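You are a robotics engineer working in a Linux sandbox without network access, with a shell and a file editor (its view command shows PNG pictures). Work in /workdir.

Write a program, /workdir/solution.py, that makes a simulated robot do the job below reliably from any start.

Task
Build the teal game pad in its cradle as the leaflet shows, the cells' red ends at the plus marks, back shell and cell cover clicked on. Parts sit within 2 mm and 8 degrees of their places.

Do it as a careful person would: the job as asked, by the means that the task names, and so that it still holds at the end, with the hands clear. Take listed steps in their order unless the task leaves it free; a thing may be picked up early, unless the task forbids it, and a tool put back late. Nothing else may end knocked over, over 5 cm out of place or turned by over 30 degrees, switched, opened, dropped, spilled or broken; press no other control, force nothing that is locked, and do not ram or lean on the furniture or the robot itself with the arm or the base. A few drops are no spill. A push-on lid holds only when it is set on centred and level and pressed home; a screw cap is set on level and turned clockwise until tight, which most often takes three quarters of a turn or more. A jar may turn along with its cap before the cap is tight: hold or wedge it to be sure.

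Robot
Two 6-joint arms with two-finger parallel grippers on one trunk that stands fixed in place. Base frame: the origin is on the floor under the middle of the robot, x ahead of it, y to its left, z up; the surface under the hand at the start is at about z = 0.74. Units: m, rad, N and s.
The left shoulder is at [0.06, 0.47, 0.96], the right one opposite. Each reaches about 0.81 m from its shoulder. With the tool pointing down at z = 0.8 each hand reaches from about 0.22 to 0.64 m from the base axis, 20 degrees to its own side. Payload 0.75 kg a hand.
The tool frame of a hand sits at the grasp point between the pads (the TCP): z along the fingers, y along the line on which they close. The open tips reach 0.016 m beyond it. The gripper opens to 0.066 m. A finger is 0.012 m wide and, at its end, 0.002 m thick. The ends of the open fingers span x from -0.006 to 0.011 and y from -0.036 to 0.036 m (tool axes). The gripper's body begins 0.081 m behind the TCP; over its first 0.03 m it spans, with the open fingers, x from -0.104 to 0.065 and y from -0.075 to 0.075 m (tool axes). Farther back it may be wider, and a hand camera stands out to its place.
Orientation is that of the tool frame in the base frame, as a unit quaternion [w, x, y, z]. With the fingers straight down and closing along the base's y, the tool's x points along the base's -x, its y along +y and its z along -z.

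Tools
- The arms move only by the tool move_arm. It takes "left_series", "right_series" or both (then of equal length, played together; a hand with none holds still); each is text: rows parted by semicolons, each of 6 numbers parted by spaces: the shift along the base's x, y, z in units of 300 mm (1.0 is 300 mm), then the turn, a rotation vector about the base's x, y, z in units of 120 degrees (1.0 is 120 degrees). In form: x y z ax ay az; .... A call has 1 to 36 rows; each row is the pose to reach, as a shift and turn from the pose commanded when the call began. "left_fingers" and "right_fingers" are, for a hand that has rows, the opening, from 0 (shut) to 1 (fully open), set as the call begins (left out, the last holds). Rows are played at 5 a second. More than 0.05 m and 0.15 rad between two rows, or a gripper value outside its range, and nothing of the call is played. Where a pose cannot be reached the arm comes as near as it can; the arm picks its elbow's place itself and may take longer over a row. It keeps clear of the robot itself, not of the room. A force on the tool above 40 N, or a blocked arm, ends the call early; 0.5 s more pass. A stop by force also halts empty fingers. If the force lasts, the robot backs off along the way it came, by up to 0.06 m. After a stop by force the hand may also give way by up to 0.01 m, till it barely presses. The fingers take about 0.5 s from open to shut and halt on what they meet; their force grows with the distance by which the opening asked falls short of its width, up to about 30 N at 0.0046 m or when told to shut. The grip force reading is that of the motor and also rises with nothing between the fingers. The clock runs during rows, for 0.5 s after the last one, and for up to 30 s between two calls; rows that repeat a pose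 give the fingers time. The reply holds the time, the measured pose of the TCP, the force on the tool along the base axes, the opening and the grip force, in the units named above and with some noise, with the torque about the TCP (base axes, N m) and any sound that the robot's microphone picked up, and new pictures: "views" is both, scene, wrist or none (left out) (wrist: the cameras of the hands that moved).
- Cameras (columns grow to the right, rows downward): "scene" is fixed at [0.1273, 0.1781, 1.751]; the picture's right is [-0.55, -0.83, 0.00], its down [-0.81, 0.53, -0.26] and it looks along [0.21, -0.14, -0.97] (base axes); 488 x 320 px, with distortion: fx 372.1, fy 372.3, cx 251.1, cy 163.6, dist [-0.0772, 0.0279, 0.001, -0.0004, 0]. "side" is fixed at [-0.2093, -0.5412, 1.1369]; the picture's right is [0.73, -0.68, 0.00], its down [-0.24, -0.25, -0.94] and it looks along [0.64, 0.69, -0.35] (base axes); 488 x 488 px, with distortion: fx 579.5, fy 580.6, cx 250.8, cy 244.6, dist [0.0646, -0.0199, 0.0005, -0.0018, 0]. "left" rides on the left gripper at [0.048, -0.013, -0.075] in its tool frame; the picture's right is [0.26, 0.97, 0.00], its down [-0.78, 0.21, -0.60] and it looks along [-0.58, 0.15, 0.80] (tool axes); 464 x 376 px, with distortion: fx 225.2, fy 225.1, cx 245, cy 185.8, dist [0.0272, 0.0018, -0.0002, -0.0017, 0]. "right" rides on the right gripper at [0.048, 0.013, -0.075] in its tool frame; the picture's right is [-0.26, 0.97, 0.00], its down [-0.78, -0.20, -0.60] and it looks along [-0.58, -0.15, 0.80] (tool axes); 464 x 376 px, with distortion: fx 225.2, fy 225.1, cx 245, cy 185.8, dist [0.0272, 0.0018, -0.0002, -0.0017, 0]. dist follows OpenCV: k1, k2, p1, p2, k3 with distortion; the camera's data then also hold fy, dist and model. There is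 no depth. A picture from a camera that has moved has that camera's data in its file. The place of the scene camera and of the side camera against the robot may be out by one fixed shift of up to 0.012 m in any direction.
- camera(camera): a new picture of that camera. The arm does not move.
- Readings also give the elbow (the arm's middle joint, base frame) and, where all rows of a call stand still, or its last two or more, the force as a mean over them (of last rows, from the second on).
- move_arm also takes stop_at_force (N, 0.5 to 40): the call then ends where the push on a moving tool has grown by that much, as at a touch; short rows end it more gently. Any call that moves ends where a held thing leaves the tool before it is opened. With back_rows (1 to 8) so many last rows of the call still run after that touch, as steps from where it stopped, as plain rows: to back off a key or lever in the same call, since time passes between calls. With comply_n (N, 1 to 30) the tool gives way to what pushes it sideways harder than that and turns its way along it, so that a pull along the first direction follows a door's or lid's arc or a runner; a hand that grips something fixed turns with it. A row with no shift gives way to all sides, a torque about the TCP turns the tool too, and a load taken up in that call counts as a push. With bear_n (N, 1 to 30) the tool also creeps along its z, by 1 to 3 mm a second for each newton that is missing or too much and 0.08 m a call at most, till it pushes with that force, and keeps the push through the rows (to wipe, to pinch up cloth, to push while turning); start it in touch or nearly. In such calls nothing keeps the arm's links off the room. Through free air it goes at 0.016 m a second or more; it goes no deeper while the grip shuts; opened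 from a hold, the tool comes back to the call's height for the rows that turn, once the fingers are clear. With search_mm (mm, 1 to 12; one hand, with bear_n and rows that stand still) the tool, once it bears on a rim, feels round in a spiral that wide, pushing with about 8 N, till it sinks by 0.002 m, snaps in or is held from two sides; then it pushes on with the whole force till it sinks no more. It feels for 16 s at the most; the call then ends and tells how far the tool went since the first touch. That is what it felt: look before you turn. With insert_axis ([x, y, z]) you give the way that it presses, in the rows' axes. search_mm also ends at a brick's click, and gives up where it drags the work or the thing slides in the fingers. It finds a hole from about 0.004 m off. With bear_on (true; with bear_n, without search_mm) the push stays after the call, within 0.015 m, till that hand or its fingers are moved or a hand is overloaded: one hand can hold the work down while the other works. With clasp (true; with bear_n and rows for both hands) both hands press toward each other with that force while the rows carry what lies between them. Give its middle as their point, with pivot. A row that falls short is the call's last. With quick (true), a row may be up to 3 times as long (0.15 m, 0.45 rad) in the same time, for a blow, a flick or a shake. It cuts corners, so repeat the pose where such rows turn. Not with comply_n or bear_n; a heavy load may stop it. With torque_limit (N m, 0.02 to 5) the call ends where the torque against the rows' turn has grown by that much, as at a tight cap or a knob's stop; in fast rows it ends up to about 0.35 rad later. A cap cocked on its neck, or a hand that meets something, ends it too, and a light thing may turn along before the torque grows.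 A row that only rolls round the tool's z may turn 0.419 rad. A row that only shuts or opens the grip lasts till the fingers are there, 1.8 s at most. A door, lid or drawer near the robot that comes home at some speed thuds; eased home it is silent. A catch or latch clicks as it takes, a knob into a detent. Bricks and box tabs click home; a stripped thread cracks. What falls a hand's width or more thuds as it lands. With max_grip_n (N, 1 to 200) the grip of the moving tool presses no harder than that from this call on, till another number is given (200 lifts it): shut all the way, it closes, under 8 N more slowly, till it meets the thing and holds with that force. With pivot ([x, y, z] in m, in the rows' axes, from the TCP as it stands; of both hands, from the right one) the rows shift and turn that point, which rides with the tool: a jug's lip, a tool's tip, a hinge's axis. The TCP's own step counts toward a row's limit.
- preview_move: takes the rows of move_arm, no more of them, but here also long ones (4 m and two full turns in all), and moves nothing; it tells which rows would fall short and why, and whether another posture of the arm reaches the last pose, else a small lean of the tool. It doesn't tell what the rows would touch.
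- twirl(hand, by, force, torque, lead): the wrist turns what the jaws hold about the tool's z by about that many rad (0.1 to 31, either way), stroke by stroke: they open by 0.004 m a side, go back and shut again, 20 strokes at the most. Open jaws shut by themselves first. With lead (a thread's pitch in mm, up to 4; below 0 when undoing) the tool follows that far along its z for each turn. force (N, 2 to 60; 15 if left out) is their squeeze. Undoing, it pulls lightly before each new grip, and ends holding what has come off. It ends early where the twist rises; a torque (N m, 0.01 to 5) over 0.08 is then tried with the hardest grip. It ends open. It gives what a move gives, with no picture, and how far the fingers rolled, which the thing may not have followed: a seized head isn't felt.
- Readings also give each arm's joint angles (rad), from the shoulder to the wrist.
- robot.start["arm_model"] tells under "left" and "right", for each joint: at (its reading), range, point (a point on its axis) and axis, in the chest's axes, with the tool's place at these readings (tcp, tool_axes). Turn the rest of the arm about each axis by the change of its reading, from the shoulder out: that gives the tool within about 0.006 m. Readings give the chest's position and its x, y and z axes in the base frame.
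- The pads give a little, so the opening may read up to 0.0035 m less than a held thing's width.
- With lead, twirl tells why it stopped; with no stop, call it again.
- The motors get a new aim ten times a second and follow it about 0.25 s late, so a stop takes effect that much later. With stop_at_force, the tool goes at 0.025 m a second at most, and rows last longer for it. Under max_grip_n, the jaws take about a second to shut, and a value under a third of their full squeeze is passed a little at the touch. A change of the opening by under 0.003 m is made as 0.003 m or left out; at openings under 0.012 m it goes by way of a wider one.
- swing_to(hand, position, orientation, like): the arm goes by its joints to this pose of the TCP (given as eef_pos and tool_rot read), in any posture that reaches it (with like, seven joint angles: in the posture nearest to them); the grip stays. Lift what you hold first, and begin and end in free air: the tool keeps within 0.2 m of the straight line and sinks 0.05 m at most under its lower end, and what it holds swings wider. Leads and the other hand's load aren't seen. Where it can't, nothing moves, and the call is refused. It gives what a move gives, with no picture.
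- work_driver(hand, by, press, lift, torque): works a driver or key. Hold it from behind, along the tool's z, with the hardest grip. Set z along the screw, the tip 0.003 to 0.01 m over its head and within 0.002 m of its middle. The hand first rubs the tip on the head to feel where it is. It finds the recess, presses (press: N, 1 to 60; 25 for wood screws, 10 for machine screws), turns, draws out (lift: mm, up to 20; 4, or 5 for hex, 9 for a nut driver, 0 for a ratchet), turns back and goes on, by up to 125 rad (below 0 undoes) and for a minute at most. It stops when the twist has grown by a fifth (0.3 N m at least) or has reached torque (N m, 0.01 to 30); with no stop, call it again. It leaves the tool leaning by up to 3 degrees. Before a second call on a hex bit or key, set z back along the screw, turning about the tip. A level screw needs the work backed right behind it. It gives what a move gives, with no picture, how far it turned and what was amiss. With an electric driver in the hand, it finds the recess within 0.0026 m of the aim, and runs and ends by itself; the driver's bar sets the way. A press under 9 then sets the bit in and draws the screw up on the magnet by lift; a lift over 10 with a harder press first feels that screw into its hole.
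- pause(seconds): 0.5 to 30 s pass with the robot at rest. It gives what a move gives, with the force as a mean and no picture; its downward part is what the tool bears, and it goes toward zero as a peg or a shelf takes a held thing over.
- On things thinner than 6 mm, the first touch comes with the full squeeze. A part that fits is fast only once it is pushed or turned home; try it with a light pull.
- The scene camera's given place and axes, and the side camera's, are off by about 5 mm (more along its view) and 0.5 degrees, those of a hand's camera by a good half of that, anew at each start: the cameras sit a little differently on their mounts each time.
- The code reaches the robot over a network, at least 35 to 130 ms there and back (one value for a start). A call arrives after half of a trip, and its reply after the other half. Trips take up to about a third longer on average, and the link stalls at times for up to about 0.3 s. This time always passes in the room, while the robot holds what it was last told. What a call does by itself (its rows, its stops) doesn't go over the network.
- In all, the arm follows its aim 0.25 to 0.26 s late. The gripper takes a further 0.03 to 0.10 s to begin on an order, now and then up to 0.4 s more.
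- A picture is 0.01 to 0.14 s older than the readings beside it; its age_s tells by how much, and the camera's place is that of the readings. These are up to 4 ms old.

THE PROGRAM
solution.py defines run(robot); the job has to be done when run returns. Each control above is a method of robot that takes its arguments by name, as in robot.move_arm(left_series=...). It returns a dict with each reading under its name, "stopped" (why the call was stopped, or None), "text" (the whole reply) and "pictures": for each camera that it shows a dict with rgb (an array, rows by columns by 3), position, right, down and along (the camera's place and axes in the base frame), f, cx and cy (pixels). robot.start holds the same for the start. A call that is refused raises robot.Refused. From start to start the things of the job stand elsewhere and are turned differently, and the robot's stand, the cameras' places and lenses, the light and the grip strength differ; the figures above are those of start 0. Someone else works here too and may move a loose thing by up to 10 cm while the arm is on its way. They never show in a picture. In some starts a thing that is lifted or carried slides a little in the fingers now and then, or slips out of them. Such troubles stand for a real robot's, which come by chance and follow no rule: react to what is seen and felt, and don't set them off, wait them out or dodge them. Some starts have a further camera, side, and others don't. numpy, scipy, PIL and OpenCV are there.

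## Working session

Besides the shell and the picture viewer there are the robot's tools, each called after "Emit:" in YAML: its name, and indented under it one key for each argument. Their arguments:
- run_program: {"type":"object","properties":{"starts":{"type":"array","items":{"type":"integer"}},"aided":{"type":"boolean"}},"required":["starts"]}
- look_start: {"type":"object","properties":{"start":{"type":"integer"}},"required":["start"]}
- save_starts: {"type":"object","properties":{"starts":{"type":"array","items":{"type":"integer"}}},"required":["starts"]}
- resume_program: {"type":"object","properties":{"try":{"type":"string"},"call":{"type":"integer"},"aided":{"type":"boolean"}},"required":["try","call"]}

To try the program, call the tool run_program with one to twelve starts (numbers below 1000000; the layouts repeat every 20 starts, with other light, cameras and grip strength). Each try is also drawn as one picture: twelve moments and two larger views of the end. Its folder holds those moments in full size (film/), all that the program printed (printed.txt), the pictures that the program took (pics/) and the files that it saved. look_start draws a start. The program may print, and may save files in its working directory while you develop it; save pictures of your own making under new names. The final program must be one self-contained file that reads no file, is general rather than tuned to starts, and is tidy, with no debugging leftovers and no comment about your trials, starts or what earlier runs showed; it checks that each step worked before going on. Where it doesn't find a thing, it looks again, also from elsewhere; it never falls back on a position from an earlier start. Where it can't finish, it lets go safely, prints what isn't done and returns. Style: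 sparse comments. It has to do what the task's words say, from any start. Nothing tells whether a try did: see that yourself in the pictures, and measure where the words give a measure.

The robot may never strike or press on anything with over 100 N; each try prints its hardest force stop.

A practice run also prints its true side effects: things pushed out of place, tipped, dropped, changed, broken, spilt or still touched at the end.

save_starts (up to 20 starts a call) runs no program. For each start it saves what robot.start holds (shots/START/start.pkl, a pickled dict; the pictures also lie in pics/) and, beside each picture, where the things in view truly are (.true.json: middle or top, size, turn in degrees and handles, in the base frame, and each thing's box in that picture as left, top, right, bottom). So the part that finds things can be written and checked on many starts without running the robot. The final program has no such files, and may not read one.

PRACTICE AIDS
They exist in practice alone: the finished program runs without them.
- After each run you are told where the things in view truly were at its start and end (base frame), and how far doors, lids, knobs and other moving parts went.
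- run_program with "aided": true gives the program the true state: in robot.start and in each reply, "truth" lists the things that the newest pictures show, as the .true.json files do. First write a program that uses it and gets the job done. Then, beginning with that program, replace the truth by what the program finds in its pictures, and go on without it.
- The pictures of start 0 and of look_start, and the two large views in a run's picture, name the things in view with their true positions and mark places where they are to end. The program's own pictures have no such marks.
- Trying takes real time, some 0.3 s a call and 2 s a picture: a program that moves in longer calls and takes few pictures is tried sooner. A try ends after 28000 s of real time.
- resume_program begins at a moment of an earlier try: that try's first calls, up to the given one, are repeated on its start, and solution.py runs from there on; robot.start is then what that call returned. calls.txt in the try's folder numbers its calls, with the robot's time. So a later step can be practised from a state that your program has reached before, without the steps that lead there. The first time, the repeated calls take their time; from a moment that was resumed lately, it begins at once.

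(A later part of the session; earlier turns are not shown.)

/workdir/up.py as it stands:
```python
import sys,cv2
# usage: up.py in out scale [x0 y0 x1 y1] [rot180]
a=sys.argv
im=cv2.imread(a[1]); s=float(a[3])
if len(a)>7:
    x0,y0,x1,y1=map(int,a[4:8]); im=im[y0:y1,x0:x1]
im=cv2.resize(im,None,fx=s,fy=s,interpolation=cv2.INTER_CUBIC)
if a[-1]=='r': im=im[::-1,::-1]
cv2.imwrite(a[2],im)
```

```bash
cd /workdir; python3 - <<'E'
import json,glob,collections
allt=collections.defaultdict(list)
for s in range(20):
    th={}
    for f in glob.glob(f'shots/{s}/pics/*.true.json'):
        j=json.load(open(f))
        for t in j['things']:
            th[(t['name'],tuple(t.get('centre',t.get('top',[]))))]=t
        ks=set(j.keys())
    for (n,c),t in th.items():
        allt[n].append((s,c,t['yaw'],t['tilt'],t['size']))
print(ks)
import numpy as np
for n,l in allt.items():
    c=np.array([x[1] for x in l])
    print(n,len(l),'min',c.min(0),'max',c.max(0),'sizes',set(tuple(x[4]) for x in l),'tilts',sorted(set(x[3] for x in l)))
for n in allt:
    if 'board' in n or 'shell' in n or 'cradle' in n or 'cover' in n or 'narrow' in n:
        print(n); print([(x[0],x[1],x[2],x[3]) for x in allt[n]])
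E
```

```text
{'things', 'time_s'}
orange round key 20 min [ 0.294 -0.388  0.747] max [0.597 0.084 0.747] sizes {(0.015, 0.015, 0.015)} tilts [0]
purple round key 20 min [ 0.307 -0.391  0.747] max [0.611 0.199 0.747] sizes {(0.015, 0.015, 0.015)} tilts [0]
white round key 20 min [ 0.256 -0.432  0.747] max [0.664 0.053 0.747] sizes {(0.015, 0.015, 0.015)} tilts [0]
pink round key 20 min [ 0.2   -0.422  0.747] max [0.615 0.173 0.747] sizes {(0.015, 0.015, 0.015)} tilts [0]
cross key 20 min [ 0.313 -0.425  0.749] max [ 0.692 -0.065  0.749] sizes {(0.034, 0.034, 0.019)} tilts [0]
menu key 40 min [ 0.226 -0.325  0.747] max [0.637 0.091 0.747] sizes {(0.014, 0.01, 0.014)} tilts [0]
shoulder key 40 min [ 0.283 -0.412  0.747] max [0.654 0.188 0.747] sizes {(0.032, 0.013, 0.015)} tilts [0]
rumble motor 40 min [ 0.261 -0.314  0.752] max [0.664 0.199 0.752] sizes {(0.014, 0.014, 0.024)} tilts [0]
square contact pad 40 min [0.363 0.142 0.756] max [0.587 0.408 0.756] sizes {(0.042, 0.042, 0.004)} tilts [0]
narrow contact pad 20 min [0.363 0.091 0.756] max [0.589 0.293 0.756] sizes {(0.038, 0.015, 0.004)} tilts [0]
circuit board 20 min [ 0.295 -0.021  0.746] max [0.693 0.371 0.759] sizes {(0.126, 0.048, 0.013)} tilts [0, 3, 4, 5, 6, 7, 8, 9, 10, 12, 25, 28]
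pad cell 20 min [ 0.229 -0.099  0.747] max [0.423 0.246 0.747] sizes {(0.05, 0.014, 0.014)} tilts [0, 4]
narrow contact pad
[(0, (0.446, 0.293, 0.756), -12.0, 0), (1, (0.514, 0.145, 0.756), -11.0, 0), (2, (0.456, 0.186, 0.756), -6.0, 0), (3, (0.502, 0.092, 0.756), 13.0, 0), (4, (0.53, 0.136, 0.756), 5.0, 0), (5, (0.472, 0.154, 0.756), 2.0, 0), (6, (0.363, 0.149, 0.756), 0.0, 0), (7, (0.456, 0.141, 0.756), -12.0, 0), (8, (0.394, 0.107, 0.756), -1.0, 0), (9, (0.416, 0.237, 0.756), -7.0, 0), (10, (0.589, 0.195, 0.756), 2.0, 0), (11, (0.418, 0.206, 0.756), -1.0, 0), (12, (0.478, 0.154, 0.756), 3.0, 0), (13, (0.464, 0.209, 0.756), 3.0, 0), (14, (0.551, 0.205, 0.756), -4.0, 0), (15, (0.413, 0.249, 0.756), 0.0, 0), (16, (0.483, 0.202, 0.756), 6.0, 0), (17, (0.437, 0.24, 0.756), 6.0, 0), (18, (0.497, 0.137, 0.756), -2.0, 0), (19, (0.504, 0.091, 0.756), -5.0, 0)]
circuit board
[(0, (0.55, 0.371, 0.759), -96.0, 6), (1, (0.396, 0.3, 0.746), -144.0, 0), (2, (0.595, 0.268, 0.751), -164.0, 4), (3, (0.571, 0.25, 0.757), -113.0, 10), (4, (0.639, 0.218, 0.754), 43.0, 6), (5, (0.371, 0.26, 0.757), -49.0, 9), (6, (0.468, 0.166, 0.757), 83.0, 28), (7, (0.358, 0.111, 0.756), 71.0, 9), (8, (0.295, 0.076, 0.754), 118.0, 7), (9, (0.377, 0.326, 0.75), 84.0, 8), (10, (0.693, 0.26, 0.756), -88.0, 25), (11, (0.306, 0.264, 0.757), 28.0, 0), (12, (0.302, 0.209, 0.746), 103.0, 0), (13, (0.432, -0.021, 0.755), -107.0, 8), (14, (0.645, 0.252, 0.758), 47.0, 5), (15, (0.576, 0.326, 0.746), -92.0, 0), (16, (0.638, 0.253, 0.75), -20.0, 3), (17, (0.32, 0.215, 0.755), -54.0, 8), (18, (0.411, 0.181, 0.746), -90.0, 0), (19, (0.366, 0.018, 0.757), 99.0, 12)]
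```

```bash
cd /workdir; ls -R runs | head -30; python3 up.py runs/002_start7/pics/000_scene.png tmp/a.png 2.5; python3 up.py runs/002_start7/pics/000_left.png tmp/b.png 2.5
```

```text
runs:
002_start7

runs/002_start7:
pics

runs/002_start7/pics:
000_left.json
000_left.png
000_right.json
000_right.png
000_scene.json
000_scene.png
000_side.json
000_side.png
```

View /workdir/tmp/a.png

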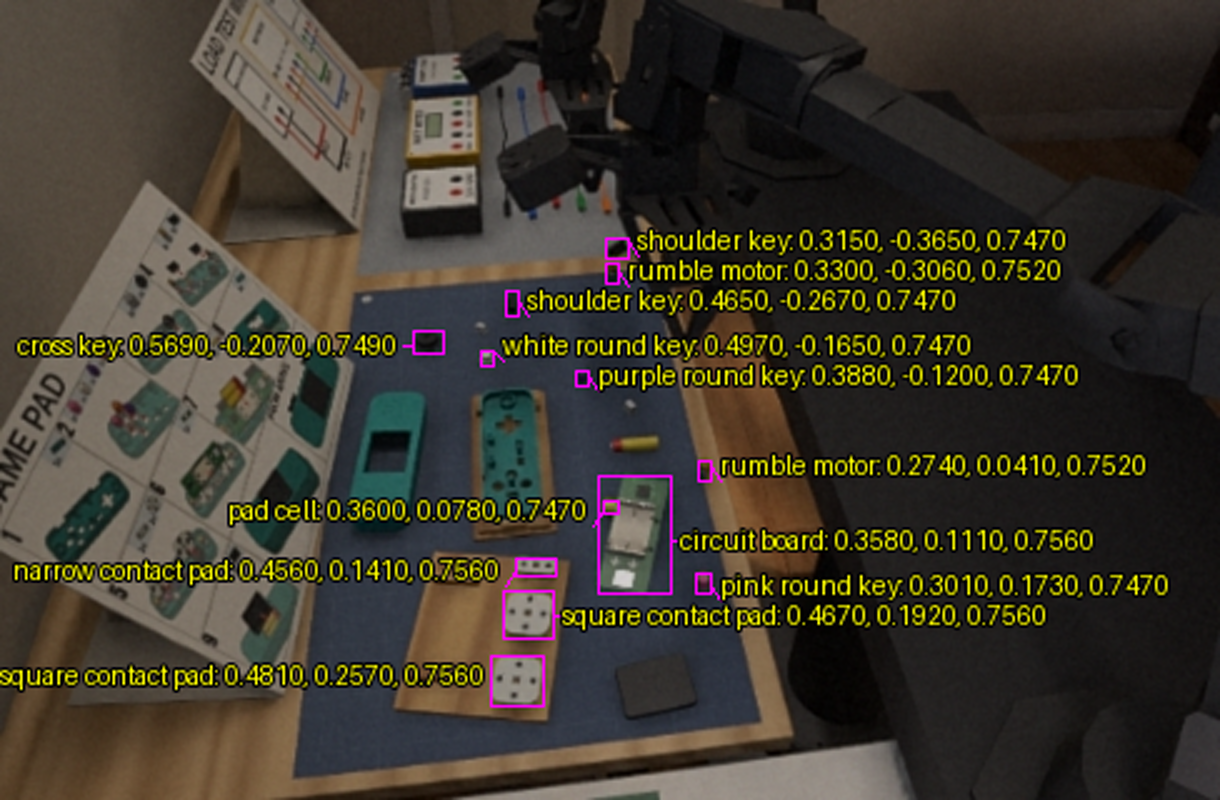

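```bash
cd /workdir; python3 up.py shots/0/pics/000_side.png tmp/a.png 2; python3 up.py shots/0/pics/000_scene.png tmp/b.png 2; python3 -c "
import cv2,numpy as np
a=cv2.imread('tmp/a.png')[100:900];b=cv2.imread('tmp/b.png')
cv2.imwrite('tmp/a.png',np.vstack([a,b]))"
```

```text
(no output)
```

View /workdir/tmp/a.png

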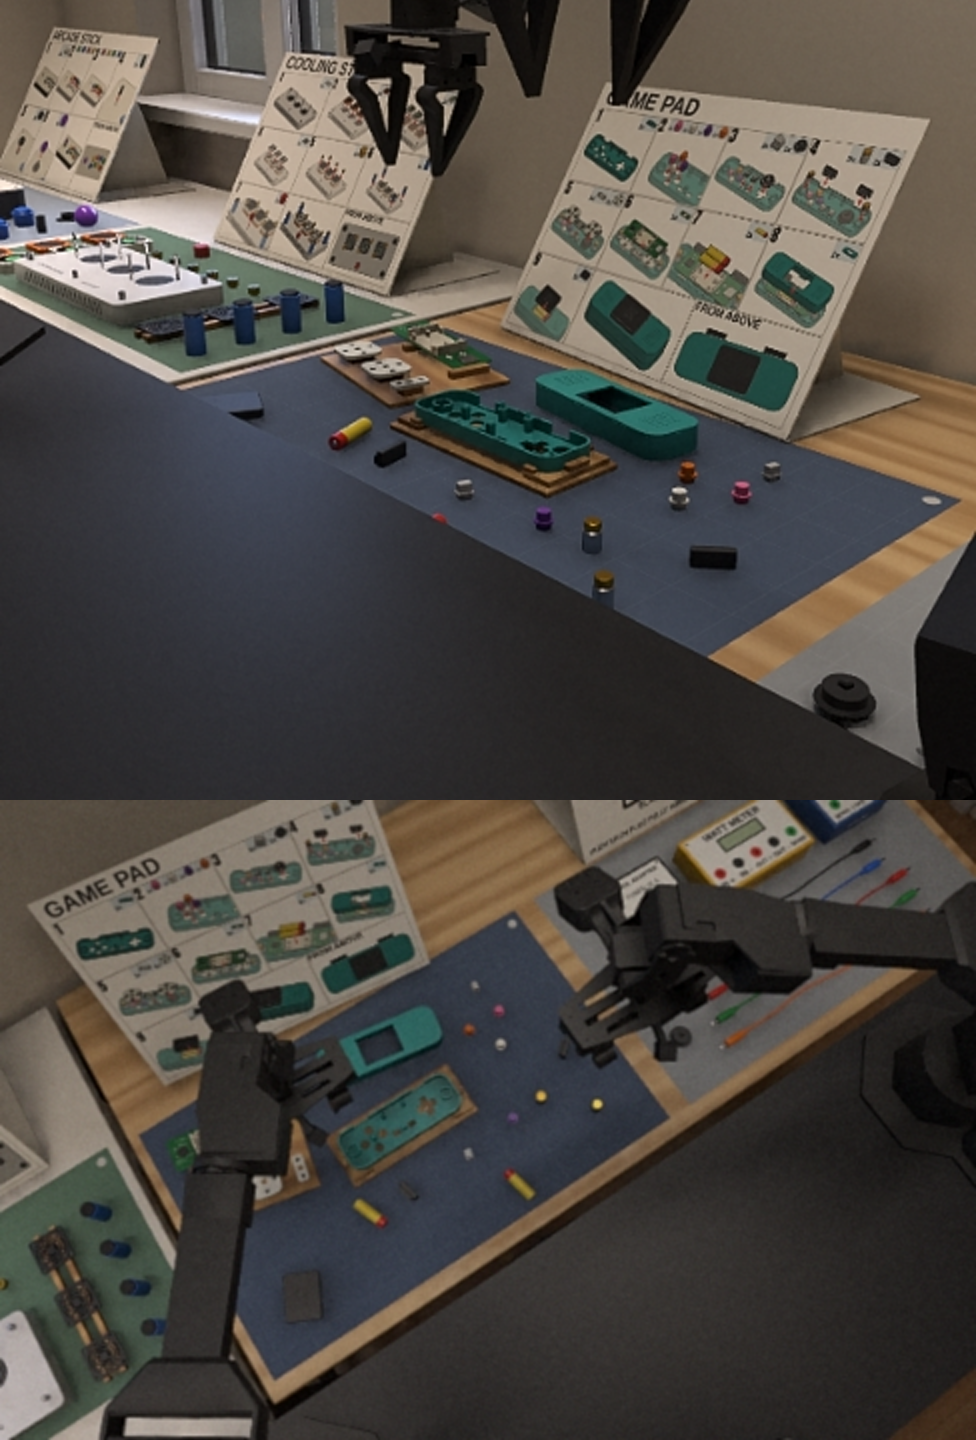

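```bash
cd /workdir; mkdir -p dev; cat > dev/lib0.py <<'E'
import numpy as np, cv2, pickle, json
from scipy.spatial.transform import Rotation as Rot
def rv(v): return Rot.from_rotvec(np.asarray(v,float)).as_matrix()
def q2m(q): return Rot.from_quat([q[1],q[2],q[3],q[0]]).as_matrix()
def m2q(R):
    q=Rot.from_matrix(R).as_quat(); return [q[3],q[0],q[1],q[2]]
R0=np.diag([-1.,1,-1])
def tool(yaw=0,lean=0,side=0):
    return rv([0,0,np.radians(yaw)])@rv([0,-np.radians(lean),0])@rv([np.radians(side),0,0])@R0
def camR(c): 
    R=np.array([c['right'],c['down'],c['along']]).T
    u,s,vt=np.linalg.svd(R); return u@vt
def ray(c,uv):
    K=np.array([[c['f'],0,c['cx']],[0,c['fy'],c['cy']],[0,0,1]])
    p=cv2.undistortPoints(np.array(uv,float).reshape(-1,1,2),K,np.array(c['dist'],float)).reshape(-1,2)
    d=np.c_[p,np.ones(len(p))]@camR(c).T
    return d/np.linalg.norm(d,axis=1)[:,None]
def proj(c,P):
    K=np.array([[c['f'],0,c['cx']],[0,c['fy'],c['cy']],[0,0,1]])
    X=(np.array(P,float).reshape(-1,3)-c['position'])@camR(c)
    return cv2.projectPoints(X,np.zeros(3),np.zeros(3),K,np.array(c['dist'],float))[0].reshape(-1,2)
def tri(obs):
    A=np.zeros((3,3));b=np.zeros(3)
    for c,uv in obs:
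        d=ray(c,uv)[0];M=np.eye(3)-np.outer(d,d);A+=M;b+=M@np.array(c['position'])
    return np.linalg.solve(A,b)
def onz(c,uv,z):
    d=ray(c,uv);p=np.array(c['position']);return p+d*((z-p[2])/d[:,2])[:,None]
def load(p):
    c=json.load(open(p.replace('.png','.json')));c['rgb']=cv2.imread(p)[:,:,::-1].copy();c['position']=np.array(c['position']);return c
class Arm:
    def __init__(s,robot,side):
        s.r=robot;s.side=side;st=robot.start
        s.p=np.array(st[side+'_eef_pos']);s.R=q2m(st[side+'_tool_rot']);s.last=st
    def go(s,p,R=None,step=0.04,hold=0,**kw):
        R=s.R if R is None else R
        d=np.array(p)-s.p;w=Rot.from_matrix(R@s.R.T).as_rotvec()
        n=int(max(1,np.ceil(np.linalg.norm(d)/step),np.ceil(np.linalg.norm(w)/0.14)))
        ts=[(i+1)/n for i in range(n)]+[1]*hold
        rows=';'.join(' '.join('%.6f'%x for x in np.r_[d*t/0.3,w*t/np.radians(120)]) for t in ts)
        a={s.side+'_series':rows}
        if 'fingers' in kw: a[s.side+'_fingers']=kw.pop('fingers')
        s.last=s.r.move_arm(**a,**kw)
        s.p=np.array(p,float);s.R=R
        return s.last
    def meas(s): return np.array(s.last[s.side+'_eef_pos']),q2m(s.last[s.side+'_tool_rot'])
E
python3 - <<'E'
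import sys; sys.path.insert(0,'dev')
from lib0 import *
d=pickle.load(open('shots/0/start.pkl','rb'));sc,si=d['pictures']['scene'],d['pictures']['side']
print('TL',tri([(sc,(14,51)),(si,(304,91))]))
print('BR',tri([(sc,(215,83)),(si,(394,269))]))
print('BL',tri([(sc,(82,143)),(si,(250,215))]))
print('shell',onz(sc,[(202,160)],0.755),'back',onz(sc,[(195,120)],0.76),'cover',onz(sc,[(151,248)],0.745))
print('mat',onz(sc,[(257,56),(335,160),(136,290),(69,168)],0.74))
E
```

```text
TL [0.82155122 0.38143174 1.00695596]
BR [ 0.61993029 -0.01913227  0.74186567]
BL [0.67416328 0.4064466  0.73458222]
shell [[0.43175492 0.14013757 0.755     ]] back [[0.54224229 0.09515286 0.76      ]] cover [[0.30353162 0.38069548 0.745     ]]
mat [[ 0.62569506 -0.17382595  0.74      ]
 [ 0.22873787 -0.17393713  0.74      ]
 [ 0.23252586  0.46913623  0.74      ]
 [ 0.62710769  0.46958613  0.74      ]]
```

```bash
cd /workdir; cat > dev/e1.py <<'E'
def run(robot):
    import os,time
    print(os.getcwd(), os.listdir('.'), dir(robot))
    print(robot.start.get('truth'))
    L=Arm(robot,'left');Rr=Arm(robot,'right')
    Rr.go([0.25,-0.3,1.05])
    BL=np.array([0.674,0.406,0.74]);BR=np.array([0.62,-0.02,0.74]);TL=np.array([0.8215,0.381,1.007])
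    cam=np.array([0.048,-0.013,-0.075]);al=np.array([-0.58,0.15,0.8])
    for v,us in ((0.72,(0.13,0.38,0.62,0.85)),(0.45,(0.85,0.62,0.38,0.13)),(0.2,(0.13,0.42,0.75))):
        for u in us:
            R=tool(-15,28)
            P=BL+u*(BR-BL)+(v+0.04)*(TL-BL)
            p=P-R@al*0.135-R@cam
            r=L.go(p,R,hold=1,views='wrist')
            print(u,v,p,r['left_eef_pos'],r['stopped'])
    print(r['text'])
    L.go([0.45,0.15,0.9],tool(-15,10))
    for p,R in (([0.43,0.14,0.83],tool(0,0)),([0.43,0.17,0.80],tool(0,0)),([0.43,0.10,0.80],tool(0,0)),([0.45,0.14,0.85],tool(0,-25)),([0.45,0.17,0.80],tool(0,-25)),([0.45,0.11,0.81],tool(0,-20)),
                ([0.44,0.15,0.81],tool(-90,0)),([0.44,0.14,0.81],tool(90,0)),([0.53,0.11,0.81],tool(-30,10)),([0.53,0.11,0.81],tool(-90,0,-10)),
                ([0.46,0.32,0.80],tool(0,0)),([0.46,0.32,0.80],tool(-90,0)),([0.55,0.37,0.81],tool(0,0)),([0.55,0.37,0.81],tool(-90,0)),([0.55,0.37,0.81],tool(90,0)),
                ([0.31,0.38,0.79],tool(0,0)),([0.34,0.23,0.79],tool(0,0)),([0.34,0.19,0.78],tool(-60,0)),([0.34,0.09,0.775],tool(-60,0)),([0.34,0.0,0.78],tool(-60,0))):
        r=L.go(p,R,hold=1,views='wrist')
        print(p,r['left_eef_pos'],r['stopped'],r['left_force'],r['clock'])
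    L.go([0.3,0.3,1.0],tool(0,0))
    for p,R in (([0.32,-0.26,0.785],tool(0,0)),([0.39,-0.11,0.78],tool(30,0)),([0.30,-0.09,0.785],tool(30,0)),([0.46,-0.04,0.785],tool(45,10)),([0.53,-0.05,0.78],tool(45,20))):
        r=Rr.go(p,R,hold=1,views='wrist')
        print(p,r['right_eef_pos'],r['stopped'],r['right_force'],r['clock'])
E
cat dev/lib0.py dev/e1.py > solution.py
```

```text
(no output)
```

Emit:
run_program:
  starts: [0]
  aided: true

```text
start 0: the program ran to its end; ended at 80 s after 39 calls; force stops 0; side effects: cs post1 tipped; cs post2 tipped; cs post1 was pushed out of place; cs post2 was pushed out of place; picture: runs/003_start0/film.png
truly, at the start (base frame, m): orange round key middle [0.489, -0.009, 0.747], turned 137.0 degrees; purple round key middle [0.346, 0.012, 0.747], turned 150.0 degrees; white round key middle [0.447, -0.035, 0.747], turned -100.0 degrees; pink round key middle [0.491, -0.061, 0.747], turned -125.0 degrees; cross key middle [0.313, -0.258, 0.749], turned 76.0 degrees; menu key middle [0.338, 0.091, 0.747], turned -18.0 degrees; menu key middle [0.542, -0.053, 0.747], turned -11.0 degrees; shoulder key middle [0.393, -0.107, 0.747], turned 131.0 degrees; rumble motor middle [0.295, -0.094, 0.752], turned -158.0 degrees; shoulder key middle [0.339, 0.188, 0.747], turned -168.0 degrees; rumble motor middle [0.347, -0.036, 0.752], turned -134.0 degrees; square contact pad middle [0.469, 0.408, 0.756], turned -102.0 degrees; square contact pad middle [0.456, 0.343, 0.756], turned -102.0 degrees; narrow contact pad middle [0.446, 0.293, 0.756], turned -12.0 degrees; circuit board middle [0.55, 0.371, 0.759], turned -96.0 degrees; pad cell middle [0.341, 0.246, 0.747], turned -160.0 degrees
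truly, at the end (base frame, m): orange round key middle [0.489, -0.009, 0.747], turned 137.0 degrees; purple round key middle [0.346, 0.012, 0.747], turned 150.0 degrees; white round key middle [0.447, -0.035, 0.747], turned -100.0 degrees; pink round key middle [0.491, -0.061, 0.747], turned -125.0 degrees; cross key middle [0.313, -0.258, 0.749], turned 76.0 degrees; menu key middle [0.338, 0.091, 0.747], turned -18.0 degrees; menu key middle [0.542, -0.053, 0.747], turned -11.0 degrees; shoulder key middle [0.393, -0.107, 0.747], turned 131.0 degrees; rumble motor middle [0.295, -0.094, 0.752], turned -158.0 degrees; shoulder key middle [0.339, 0.188, 0.747], turned -168.0 degrees; rumble motor middle [0.347, -0.036, 0.752], turned -134.0 degrees; square contact pad middle [0.469, 0.408, 0.756], turned -102.0 degrees; square contact pad middle [0.456, 0.343, 0.756], turned -102.0 degrees; narrow contact pad middle [0.446, 0.293, 0.756], turned -12.0 degrees; circuit board middle [0.55, 0.371, 0.759], turned -96.0 degrees; pad cell middle [0.341, 0.246, 0.747], turned -160.0 degrees
eft_tool_rot: [0.202, 0.117, 0.972, -0.032]
left_force: [-2.9, 0.2, -2.2]
left_ft_torque: [-0.02, 0.05, 0.0]
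left_finger_gap: 0.066
left_grasp_force: 0.1
left_joint angles: [0.218, 0.714, 0.0, 1.44, 0.044, 0.576, -0.054]
left_elbow: [0.2959, 0.4181, 1.1481]
right_eef_pos: [0.2496, -0.2986, 1.0537]
right_tool_rot: [-0.005, 0.001, 1.0, -0.003]
right_force: [1.2, 1.5, 0.0]
right_ft_torque: [0.01, 0.0, -0.06]
right_finger_gap: 0.066
right_grasp_force: 0.0
right_joint angles: [0.733, -0.333, 0.0, 1.936, 0.003, 1.552, 0.733]
right_elbow: [0.029, -0.4981, 1.2629]
left joints allow a turn about the tool's z of: [2.967, -3.142]
chest position: [-0.0, 0.0, 0.96]
chest axes: [[1.0, 0.0, 0.0], [0.0, 1.0, 0.0], [0.0, 0.0, 1.0]]
[0.43, 0.14, 0.83] [0.4299, 0.3952, 0.8361] None [-0.6, 0.6, 1.9] 20.0
[0.43, 0.17, 0.8] [0.4328, 0.422, 0.8071] None [0.9, 0.0, 2.4] 21.2
[0.43, 0.1, 0.8] [0.4262, 0.3557, 0.8043] None [-5.0, 1.6, 0.8] 22.4
[0.45, 0.14, 0.85] [0.4465, 0.3953, 0.8534] None [-7.3, 0.5, 1.3] 23.9
[0.45, 0.17, 0.8] [0.4508, 0.4248, 0.8068] None [1.5, -0.4, 1.8] 25.1
[0.45, 0.11, 0.81] [0.4445, 0.3692, 0.8003] None [6.6, -1.9, -2.0] 26.4
[0.44, 0.15, 0.81] [0.4352, 0.4048, 0.8038] None [6.2, -1.3, -3.2] 29.5
[0.44, 0.14, 0.81] [0.4359, 0.3959, 0.803] None [5.6, 0.2, -2.5] 34.9
[0.53, 0.11, 0.81] [0.5255, 0.365, 0.8112] None [-6.8, 0.7, 0.7] 38.7
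[0.53, 0.11, 0.81] [0.5265, 0.3668, 0.8117] None [-7.7, 2.6, 0.9] 41.1
[0.46, 0.32, 0.8] [0.4553, 0.5711, 0.7894] None [4.7, 0.9, -2.1] 44.3
[0.46, 0.32, 0.8] [0.4547, 0.5731, 0.7915] None [4.9, 1.6, -2.8] 47.5
[0.55, 0.37, 0.81] [0.5462, 0.6218, 0.8109] None [-8.4, -2.3, 0.5] 50.7
[0.55, 0.37, 0.81] [0.5479, 0.6233, 0.806] None [5.2, 1.3, 0.5] 53.8
[0.55, 0.37, 0.81] [0.5484, 0.622, 0.8066] None [5.2, 1.1, 0.2] 59.2
[0.31, 0.38, 0.79] [0.3071, 0.6311, 0.7872] None [3.7, 2.8, -3.0] 62.4
[0.34, 0.23, 0.79] [0.3342, 0.485, 0.7878] None [1.6, 0.9, -4.2] 64.0
[0.34, 0.19, 0.78] [0.3406, 0.4449, 0.7873] None [0.7, 0.5, 2.3] 66.4
[0.34, 0.09, 0.775] [0.3367, 0.348, 0.7805] None [-3.9, 2.4, 0.5] 67.8
[0.34, 0.0, 0.78] [0.3379, 0.2583, 0.7835] None [-3.6, 3.4, 1.4] 69.2
[0.32, -0.26, 0.785] [0.3163, -0.2643, 0.7927] None [-3.2, -2.7, 1.6] 74.0
[0.39, -0.11, 0.78] [0.3866, -0.1171, 0.785] None [-3.7, -4.0, 0.3] 75.8
[0.3, -0.09, 0.785] [0.2959, -0.098, 0.7744] None [3.5, 4.7, -2.9] 77.3
[0.46, -0.04, 0.785] [0.4552, -0.0446, 0.7855] None [-5.1, -5.1, 2.4] 79.1
[0.53, -0.05, 0.78] [0.5239, -0.0553, 0.7789] None [-4.5, -3.3, 1.9] 80.3
```

```bash
cd /workdir; head -c 6000 runs/003_start0/printed.txt | cut -c1-600; cat runs/003_start0/calls.txt | head -20 | cut -c1-250; ls runs/003_start0 runs/003_start0/*/ | head -40
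```

```text
/workdir/runs/003_start0 ['.link', 'solution.py', 'printed.txt', 'pics'] ['Refused', '__class__', '__delattr__', '__dict__', '__dir__', '__doc__', '__eq__', '__firstlineno__', '__format__', '__ge__', '__getattr__', '__getattribute__', '__getstate__', '__gt__', '__hash__', '__init__', '__init_subclass__', '__le__', '__lt__', '__module__', '__ne__', '__new__', '__reduce__', '__reduce_ex__', '__repr__', '__setattr__', '__sizeof__', '__static_attributes__', '__str__', '__subclasshook__', '__weakref__', '_answer', '_n', 'start']
[{'name': 'orange round key', 'centre': [0.489, -0.009, 0.747], 'size': [0.015, 0.015, 0.015], 'yaw': 137.0, 'tilt': 0, 'foot_top_z': [0.74, 0.755]}, {'name': 'purple round key', 'centre': [0.346, 0.012, 0.747], 'size': [0.015, 0.015, 0.015], 'yaw': 150.0, 'tilt': 0, 'foot_top_z': [0.74, 0.755]}, {'name': 'white round key', 'centre': [0.447, -0.035, 0.747], 'size': [0.015, 0.015, 0.015], 'yaw': -100.0, 'tilt': 0, 'foot_top_z': [0.74, 0.755]}, {'name': 'pink round key', 'centre': [0.491, -0.061, 0.747], 'size': [0.015, 0.015, 0.015], 'yaw': -125.0, 'tilt': 0, 'foot_top_z': [0.74, 0.755]}, {'nam
0.13 0.72 [0.73639718 0.33555107 0.95783228] [0.7101, 0.3286, 0.9635] None
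0.38 0.72 [0.72289718 0.22905107 0.95783228] [0.7049, 0.3077, 0.9577] None
0.62 0.72 [0.70993718 0.12681107 0.95783228] [0.7021, 0.2965, 0.9519] None
0.85 0.72 [0.69751718 0.02883107 0.95783228] [0.6991, 0.2862, 0.9514] None
0.85 0.45 [0.65769218 0.03558107 0.88574228] [0.6494, 0.2943, 0.8568] None
0.62 0.45 [0.67011218 0.13356107 0.88574228] [0.6666, 0.3864, 0.8627] None
0.38 0.45 [0.68307218 0.23580107 0.88574228] [0.6794, 0.4888, 0.8819] None
0.13 0.45 [0.69657218 0.34230107 0.88574228] [0.6944, 0.5953, 0.8827] None
0.13 0.2 [0.65969718 0.34855107 0.81899228] [0.6538, 0.6005, 0.7997] None
0.42 0.2 [0.64403718 0.22501107 0.81899228] [0.6371, 0.4796, 0.7983] None
0.75 0.2 [0.62621718 0.08443107 0.81899228] [0.6173, 0.3419, 0.7996] None
clock: 16.8
left_eef_pos: [0.6173, 0.3419, 0.7996]
left_tool_rot: [0.202, 0.117, 0.972, -0.032]
left_force: [-2.9, 0.2, -2.2]
left_ft_torque: [-0.02, 0.05, 0.0]
left_finger_gap: 0.066
left_grasp_force: 0.1
left_joint angles: [0.218, 0.714, 0.0, 1.44, 0.044, 0.576, -0.054]
left_elbow: [0.2959, 0.4181, 1.1481]
right_eef_pos: [0.2496, -0.2986, 1.0537]
right_tool_rot: [-0.005, 0.001, 1.0, -0.003]
right_force: [1.2, 1.5, 0.0]
right_ft_torque: [0.01, 0.0, -0.06]
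right_finger_gap: 0.066
right_grasp_force: 0.0
right_joint angles: [0.733, -0.333, 0.0, 1.936, 0.003, 1.552, 0.733]
right_elbow: [0.029, -0.4981, 1.2629]
left joints allow a turn about the tool's z of: [2.967, -3.142]
chest position: [-0.0, 0.0, 0.96]
chest axes: [[1.0, 0.0, 0.0], [0.0, 1.0, 0.0], [0.0, 0.0, 1.0]]
[0.43, 0.14, 0.83] [0.4299, 0.3952, 0.8361] None [-0.6, 0.6, 1.9] 20.0
[0.43, 0.17, 0.8] [0.4328, 0.422, 0.8071] None [0.9, 0.0, 2.4] 21.2
[0.43, 0.1, 0.8] [0.4262, 0.3557, 0.8043] None [-5.0, 1.6, 0.8] 22.4
[0.45, 0.14, 0.85] [0.4465, 0.3953, 0.8534] None [-7.3, 0.5, 1.3] 23.9
[0.45, 0.17, 0.8] [0.4508, 0.4248, 0.8068] None [1.5, -0.4, 1.8] 25.1
[0.45, 0.11, 0.81] [0.4445, 0.3692, 0.8003] None [6.6, -1.9, -2.0] 26.4
[0.44, 0.15, 0.81] [0.4352, 0.4048, 0.8038] None [6.2, -1.3, -3.2] 29.5
[0.44, 0.14, 0.81] [0.4359, 0.3959, 0.803] None [5.6, 0.2, -2.5] 34.9
[0.53, 0.11, 0.81] [0.5255, 0.365, 0.8112] None [-6.8, 0.7, 0.7] 38.7
[0.53, 0.11, 0.81] [0.5265, 0.3668, 0.8117] None [-7.7, 2.6, 0.9] 41.1
[0.46, 0.32, 0.8] [0.4553, 0.5711, 0.7894] None [4.7, 0.9, -2.1] 44.3
[0.46, 0.32, 0.8] [0.4547, 0.5731, 0.7915] None [4.9, 1.6, -2.8] 47.5
[0.55, 0.37, 0.81] [0.5462, 0.6218, 0.8109] None [-8.4, -2.3, 0.5] 50.7
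[0.55, 0.37, 0.81] [0.5479, 0.6233, 0.806] None [5.2, 1.3, 0.5] 53.8
[0.55, 0.37, 0.81] [0.5484, 0.622, 0.8066] None [5.2, 1.1, 0.2] 59.2
[0.31, 0.38, 0.79] [0.3071, 0.6311, 0.7872] None [3.7, 2.8, -3.0] 62.4
[0.34, 0.23, 0.79] [0.3342, 0.485, 0.7878] None [1.6, 0.9, -4.2] 64.0
[0.34, 0.19, 0.78] [0.3406, 0.4449, 0.7873] None [0.7, 0.5, 2.3] 66.4
[0.34, 0.09, 0.775] [0.3367, 0.348, 0.7805] None [-3.9, 2.4, 0.5] 67.8
[0.34, 0.0, 0.78] [0.3379, 0.2583, 0.7835] None [-3.6, 3.4, 1.4] 69.2
[0.32, -0.26, 0.785] [0.3163, -0.2643, 0.7927] None [-3.2, -2.7, 1.6] 74.0
[0.39, -0.11, 0.78] [0.3866, -0.1171, 0.785] None [-3
1 1.9 s move_arm
2 4.3 s move_arm
3 5.2 s move_arm
4 5.9 s move_arm
5 6.7 s move_arm
6 8.3 s move_arm
7 9.7 s move_arm
8 11.1 s move_arm
9 12.5 s move_arm
10 13.6 s move_arm
11 15.2 s move_arm
12 16.8 s move_arm
13 18.6 s move_arm
14 20.0 s move_arm
15 21.2 s move_arm
16 22.4 s move_arm
17 23.9 s move_arm
18 25.1 s move_arm
19 26.4 s move_arm
20 29.5 s move_arm
runs/003_start0:
calls.txt
film
film.png
pics
printed.txt
solution.py

runs/003_start0/film/:
00_0s.png
01_5s.png
02_17s.png
03_22s.png
04_30s.png
05_35s.png
06_47s.png
07_54s.png
08_59s.png
09_66s.png
10_77s.png
11_80s.png

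runs/003_start0/pics/:
000_left.json
000_left.png
000_right.json
000_right.png
000_scene.json
000_scene.png
000_side.json
000_side.png
002_left.json
002_left.png
003_left.json
003_left.png
005_left.json
005_left.png
006_left.json
006_left.png
007_left.json
```

View /workdir/runs/003_start0/film.png

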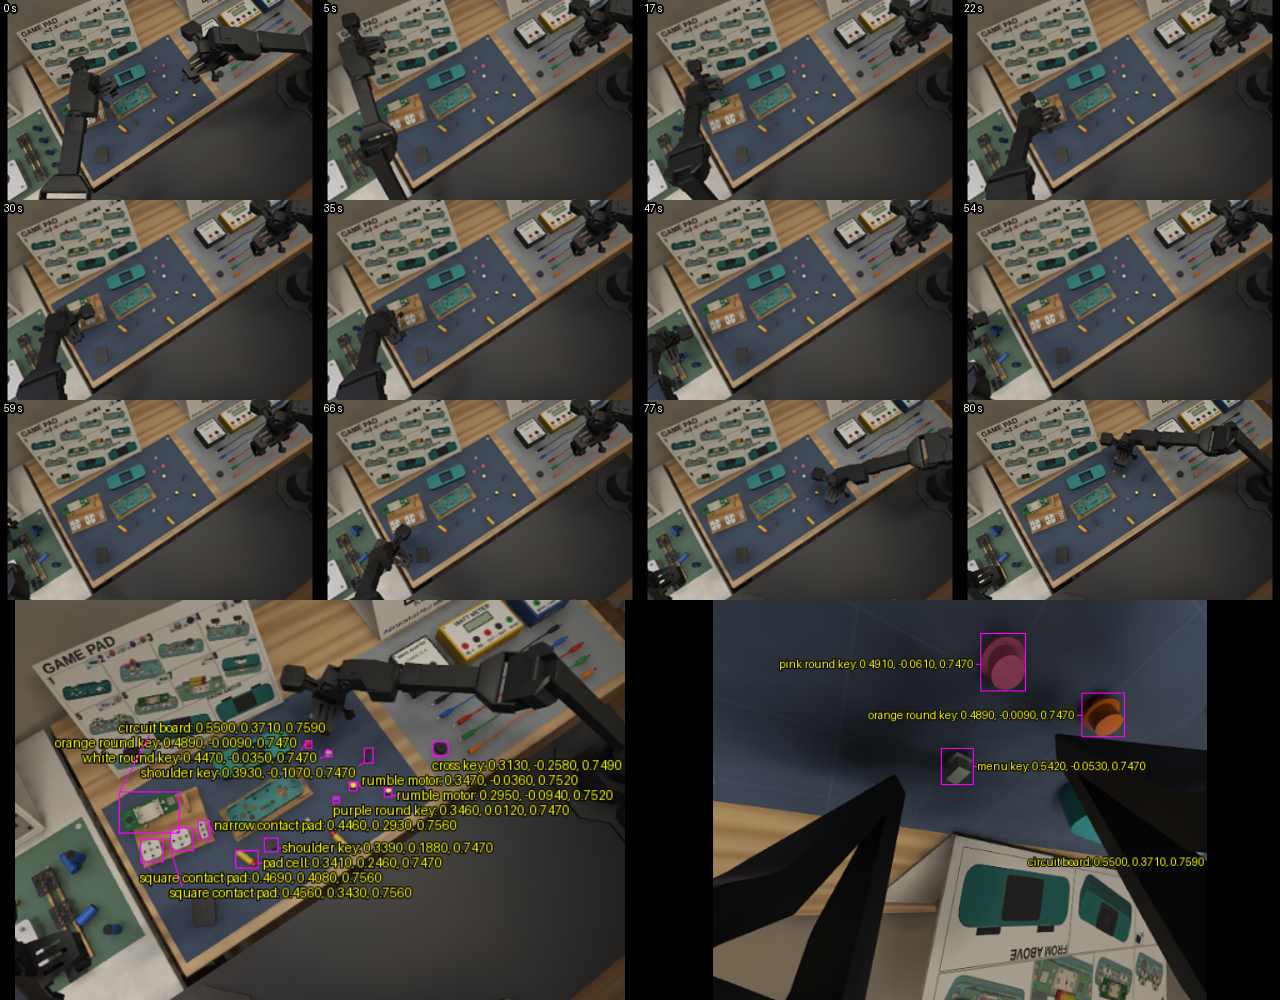

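```bash
cd /workdir; cat >> dev/lib0.py <<'E'
L1=np.hypot(0.3,0.06);A1=np.arctan2(0.06,0.3);L2=0.3;L3=0.1998
def shoulder(side): return np.array([0.06,0.47 if side=='left' else -0.47,0.96])
def ik(side,p,R):
    sg=-1 if side=='left' else 1
    w=np.array(p)-R[:,2]*L3-shoulder(side)
    yaw=np.arctan2(w[1],w[0]);h=np.hypot(w[0],w[1]);d=np.linalg.norm(w)
    c=(d*d-L1*L1-L2*L2)/(2*L1*L2)
    if c>1: return None
    e=np.arccos(c)
    a=np.arctan2(h,w[2])-np.arctan2(L2*np.sin(e),L1+L2*np.cos(e))
    q2=a-A1;q4=e+A1
    M=(rv([0,0,yaw])@rv([0,q2+q4,0])).T@R
    q6=np.arccos(np.clip(M[2,2],-1,1));q5=np.arctan2(M[1,2],M[0,2])
    N=(rv([0,0,q5])@rv([0,q6,0])).T@M
    q7=np.arctan2(N[1,0],N[0,0])
    return np.array([sg*yaw,q2,0,q4,sg*q5,q6,sg*q7])
def wristd(side,p,R): return np.linalg.norm(np.array(p)-R[:,2]*L3-shoulder(side))
E
python3 - <<'E'
import sys; sys.path.insert(0,'dev')
from lib0 import *
np.set_printoptions(precision=3,suppress=True)
d=pickle.load(open('shots/0/start.pkl','rb'))
for s in ('left','right'):
    print(ik(s,d[s+'_eef_pos'],q2m(d[s+'_tool_rot'])),d[s+'_joint angles'])
print(ik('left',[0.6173, 0.3419, 0.7996],q2m([0.202, 0.117, 0.972, -0.032])),[0.218, 0.714, 0.0, 1.44, 0.044, 0.576, -0.054])
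R=tool(-15,28)
for p in ([0.7101, 0.3286, 0.9635],[0.7049, 0.3077, 0.9577],[0.6991, 0.2862, 0.9514],[0.6494, 0.2943, 0.8568]): print(wristd('left',p,R),ik('left',p,R))
E
cat > mont.py <<'E'
import sys,cv2,numpy as np,os
# usage: mont.py out cols scale rot(0/1) files...
out,cols,s,rot=sys.argv[1],int(sys.argv[2]),float(sys.argv[3]),int(sys.argv[4])
crop=os.environ.get('CROP');g=float(os.environ.get('GAM',1))
ims=[]
for f in sys.argv[5:]:
    im=cv2.imread(f)
    if crop:
        x0,y0,x1,y1=map(int,crop.split(','));im=im[y0:y1,x0:x1]
    if g!=1: im=(255*(im/255.)**g).astype(np.uint8)
    im=cv2.resize(im,None,fx=s,fy=s,interpolation=cv2.INTER_CUBIC if s>=1 else cv2.INTER_AREA)
    if rot: im=im[::-1,::-1].copy()
    cv2.putText(im,os.path.basename(f)[:-4],(3,14),0,0.5,(0,255,255),1)
    ims.append(im)
H=max(i.shape[0] for i in ims);W=max(i.shape[1] for i in ims)
ims=[cv2.copyMakeBorder(i,0,H-i.shape[0],0,W-i.shape[1],0) for i in ims]
while len(ims)%cols: ims.append(ims[0]*0)
cv2.imwrite(out,np.vstack([np.hstack(ims[i:i+cols]) for i in range(0,len(ims),cols)]))
E
ls runs/003_start0/pics/*.png | tr '\n' ' ' | sed 's#runs/003_start0/pics/##g'; python3 mont.py tmp/a.png 2 1.6 1 runs/003_start0/pics/00[2356]_left.png
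```

```text
[ 0.565  0.245  0.     1.5   -0.001  1.407  0.563] [0.565, 0.248, 0.0, 1.497, 0.0, 1.408, 0.562]
[1.065 0.374 0.    1.004 0.    1.775 1.065] [1.065, 0.377, 0.0, 1.0, 0.0, 1.777, 1.065]
[ 0.218  0.712  0.     1.441  0.043  0.577 -0.053] [0.218, 0.714, 0.0, 1.44, 0.044, 0.576, -0.054]
0.5992677856831053 [ 0.206  0.921  0.     0.495  0.028  1.238 -0.058]
0.597167774209619 [ 0.244  0.909  0.     0.538  0.009  1.206 -0.019]
0.5953622859373429 [ 0.283  0.902  0.     0.572 -0.011  1.179  0.023]
0.5263897417916794 [ 0.295  0.721  0.     1.234 -0.024  0.698  0.048]
000_left.png 000_right.png 000_scene.png 000_side.png 002_left.png 003_left.png 005_left.png 006_left.png 007_left.png 008_left.png 009_left.png 011_left.png 012_left.png 013_left.png 014_left.png 017_left.png 018_left.png 019_left.png 021_left.png 022_left.png 023_left.png 024_left.png 026_left.png 028_left.png 029_left.png 031_left.png 032_left.png 034_left.png 035_left.png 037_left.png 039_left.png 040_left.png 041_left.png 043_left.png 044_left.png 047_right.png 048_right.png 049_right.png 051_right.png 052_right.png 
```

View /workdir/tmp/a.png

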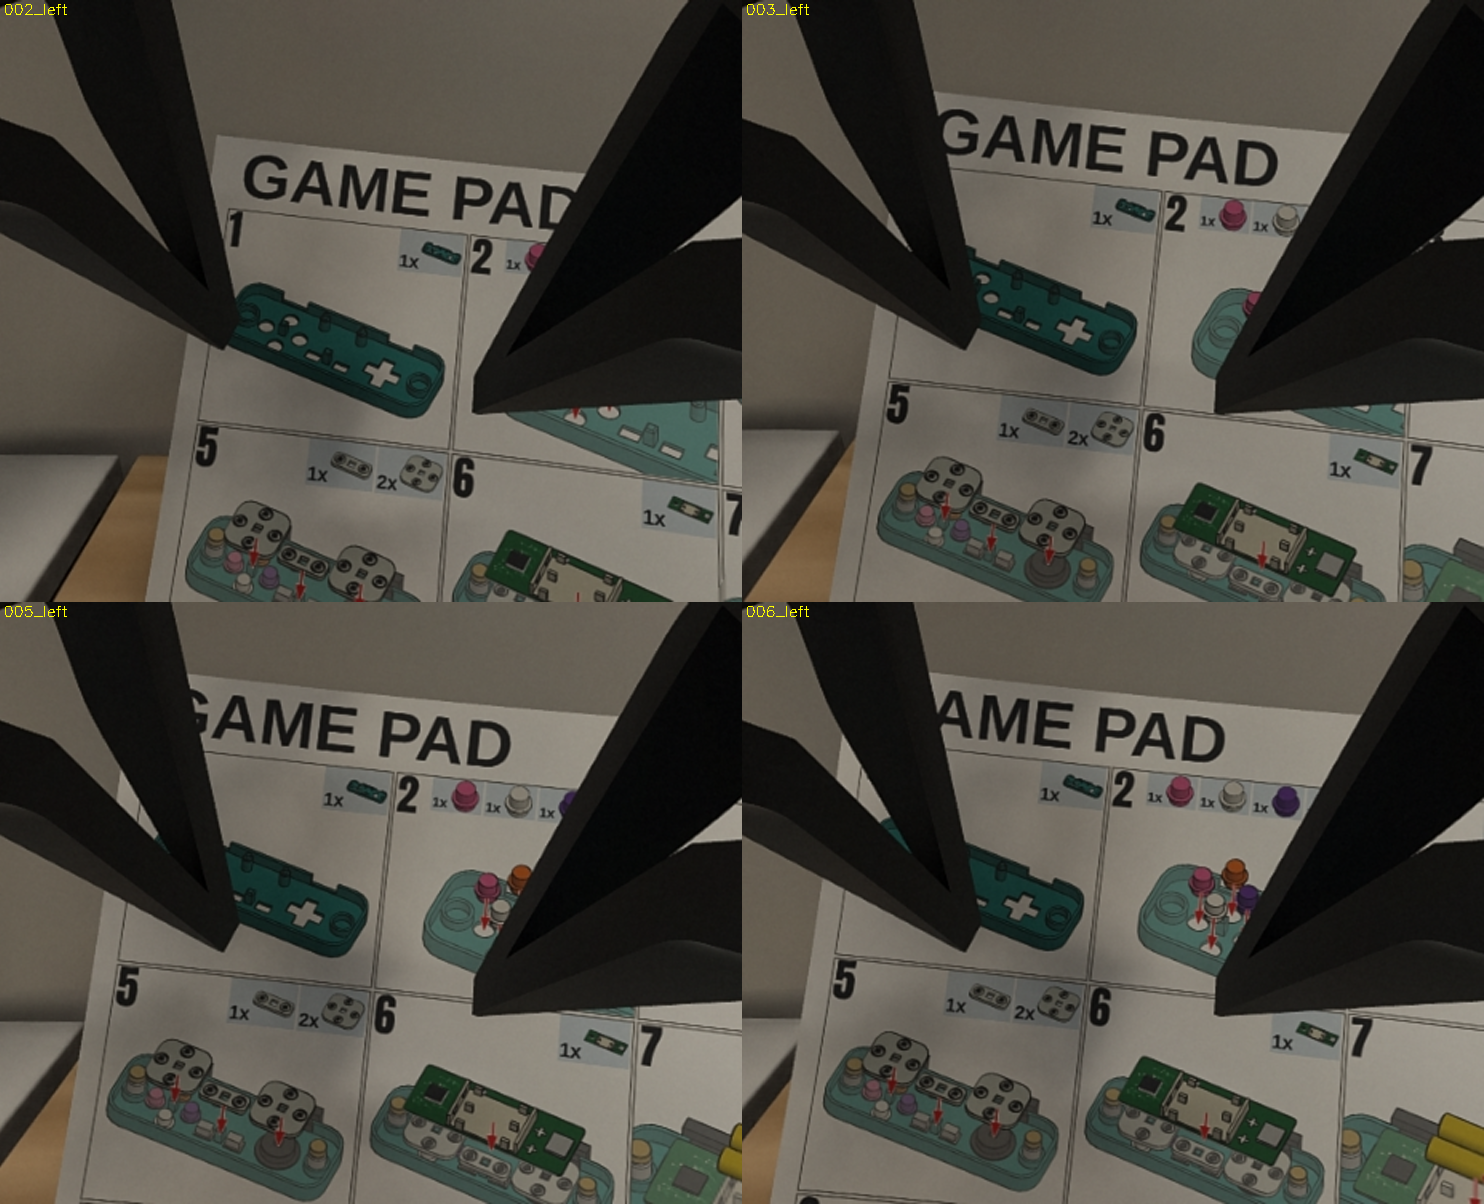

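```bash
cd /workdir; cat > dev/e1.py <<'E'
def run(robot):
    L=Arm(robot,'left');Rr=Arm(robot,'right')
    Rr.go([0.25,-0.3,1.05])
    BL=np.array([0.674,0.406,0.74]);BR=np.array([0.62,-0.02,0.74]);TL=np.array([0.8215,0.381,1.007])
    cam=np.array([0.048,-0.013,-0.075]);al=np.array([-0.42,0.15,0.9])
    def chk(A,p,R,**k):
        d=wristd(A.side,p,R)
        if d>0.59: print('skip',p,d);return
        r=A.go(p,R,hold=1,views='wrist',**k)
        print(np.round(p,3),r[A.side+'_eef_pos'],r['stopped'],r[A.side+'_force'],r['clock'],round(d,3))
        if np.linalg.norm(np.array(r[A.side+'_eef_pos'])-p)>0.03: print(r['text']);raise SystemExit
    for v,us in ((0.72,(0.36,0.62,0.85)),(0.45,(0.85,0.62,0.38,0.13)),(0.2,(0.13,0.42,0.75))):
        for u in us:
            P=BL+u*(BR-BL)+v*(TL-BL)
            for lean in range(30,80,3):
                R=tool(-10-25*u,lean)
                p=P-R@al*0.14-R@cam
                if wristd('left',p,R)<0.585: break
            print(lean,end=' ')
            chk(L,p,R)
    L.go([0.5,0.15,0.9],tool(-15,30))
    for p,R in (([0.43,0.14,0.83],tool(0,0)),([0.43,0.17,0.80],tool(0,0)),([0.43,0.10,0.80],tool(0,0)),([0.44,0.14,0.85],tool(0,-20)),([0.43,0.19,0.80],tool(0,-25)),([0.43,0.11,0.80],tool(0,-15)),
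                ([0.44,0.15,0.81],tool(-90,0)),([0.44,0.14,0.81],tool(90,0)),([0.53,0.11,0.81],tool(-30,10)),([0.53,0.11,0.81],tool(-90,10,-10)),
                ([0.46,0.32,0.80],tool(0,0)),([0.46,0.32,0.80],tool(-90,0)),([0.55,0.37,0.81],tool(0,0)),([0.55,0.37,0.81],tool(-90,0)),([0.55,0.37,0.81],tool(90,0)),
                ([0.31,0.38,0.79],tool(0,0)),([0.34,0.23,0.79],tool(0,0)),([0.34,0.19,0.78],tool(-60,0)),([0.34,0.09,0.775],tool(-60,0)),([0.34,0.0,0.78],tool(-60,0))):
        chk(L,p,R)
    L.go([0.3,0.3,1.0],tool(0,0))
    for p,R in (([0.32,-0.26,0.785],tool(0,0)),([0.39,-0.11,0.78],tool(30,0)),([0.30,-0.09,0.785],tool(30,0)),([0.46,-0.04,0.785],tool(45,10)),([0.53,-0.05,0.78],tool(45,20))):
        chk(Rr,p,R)
    print(robot.preview_move(right_series='0.5 0.5 0 0 0 0')['text'])
E
cat dev/lib0.py dev/e1.py > solution.py
```

```text
(no output)
```

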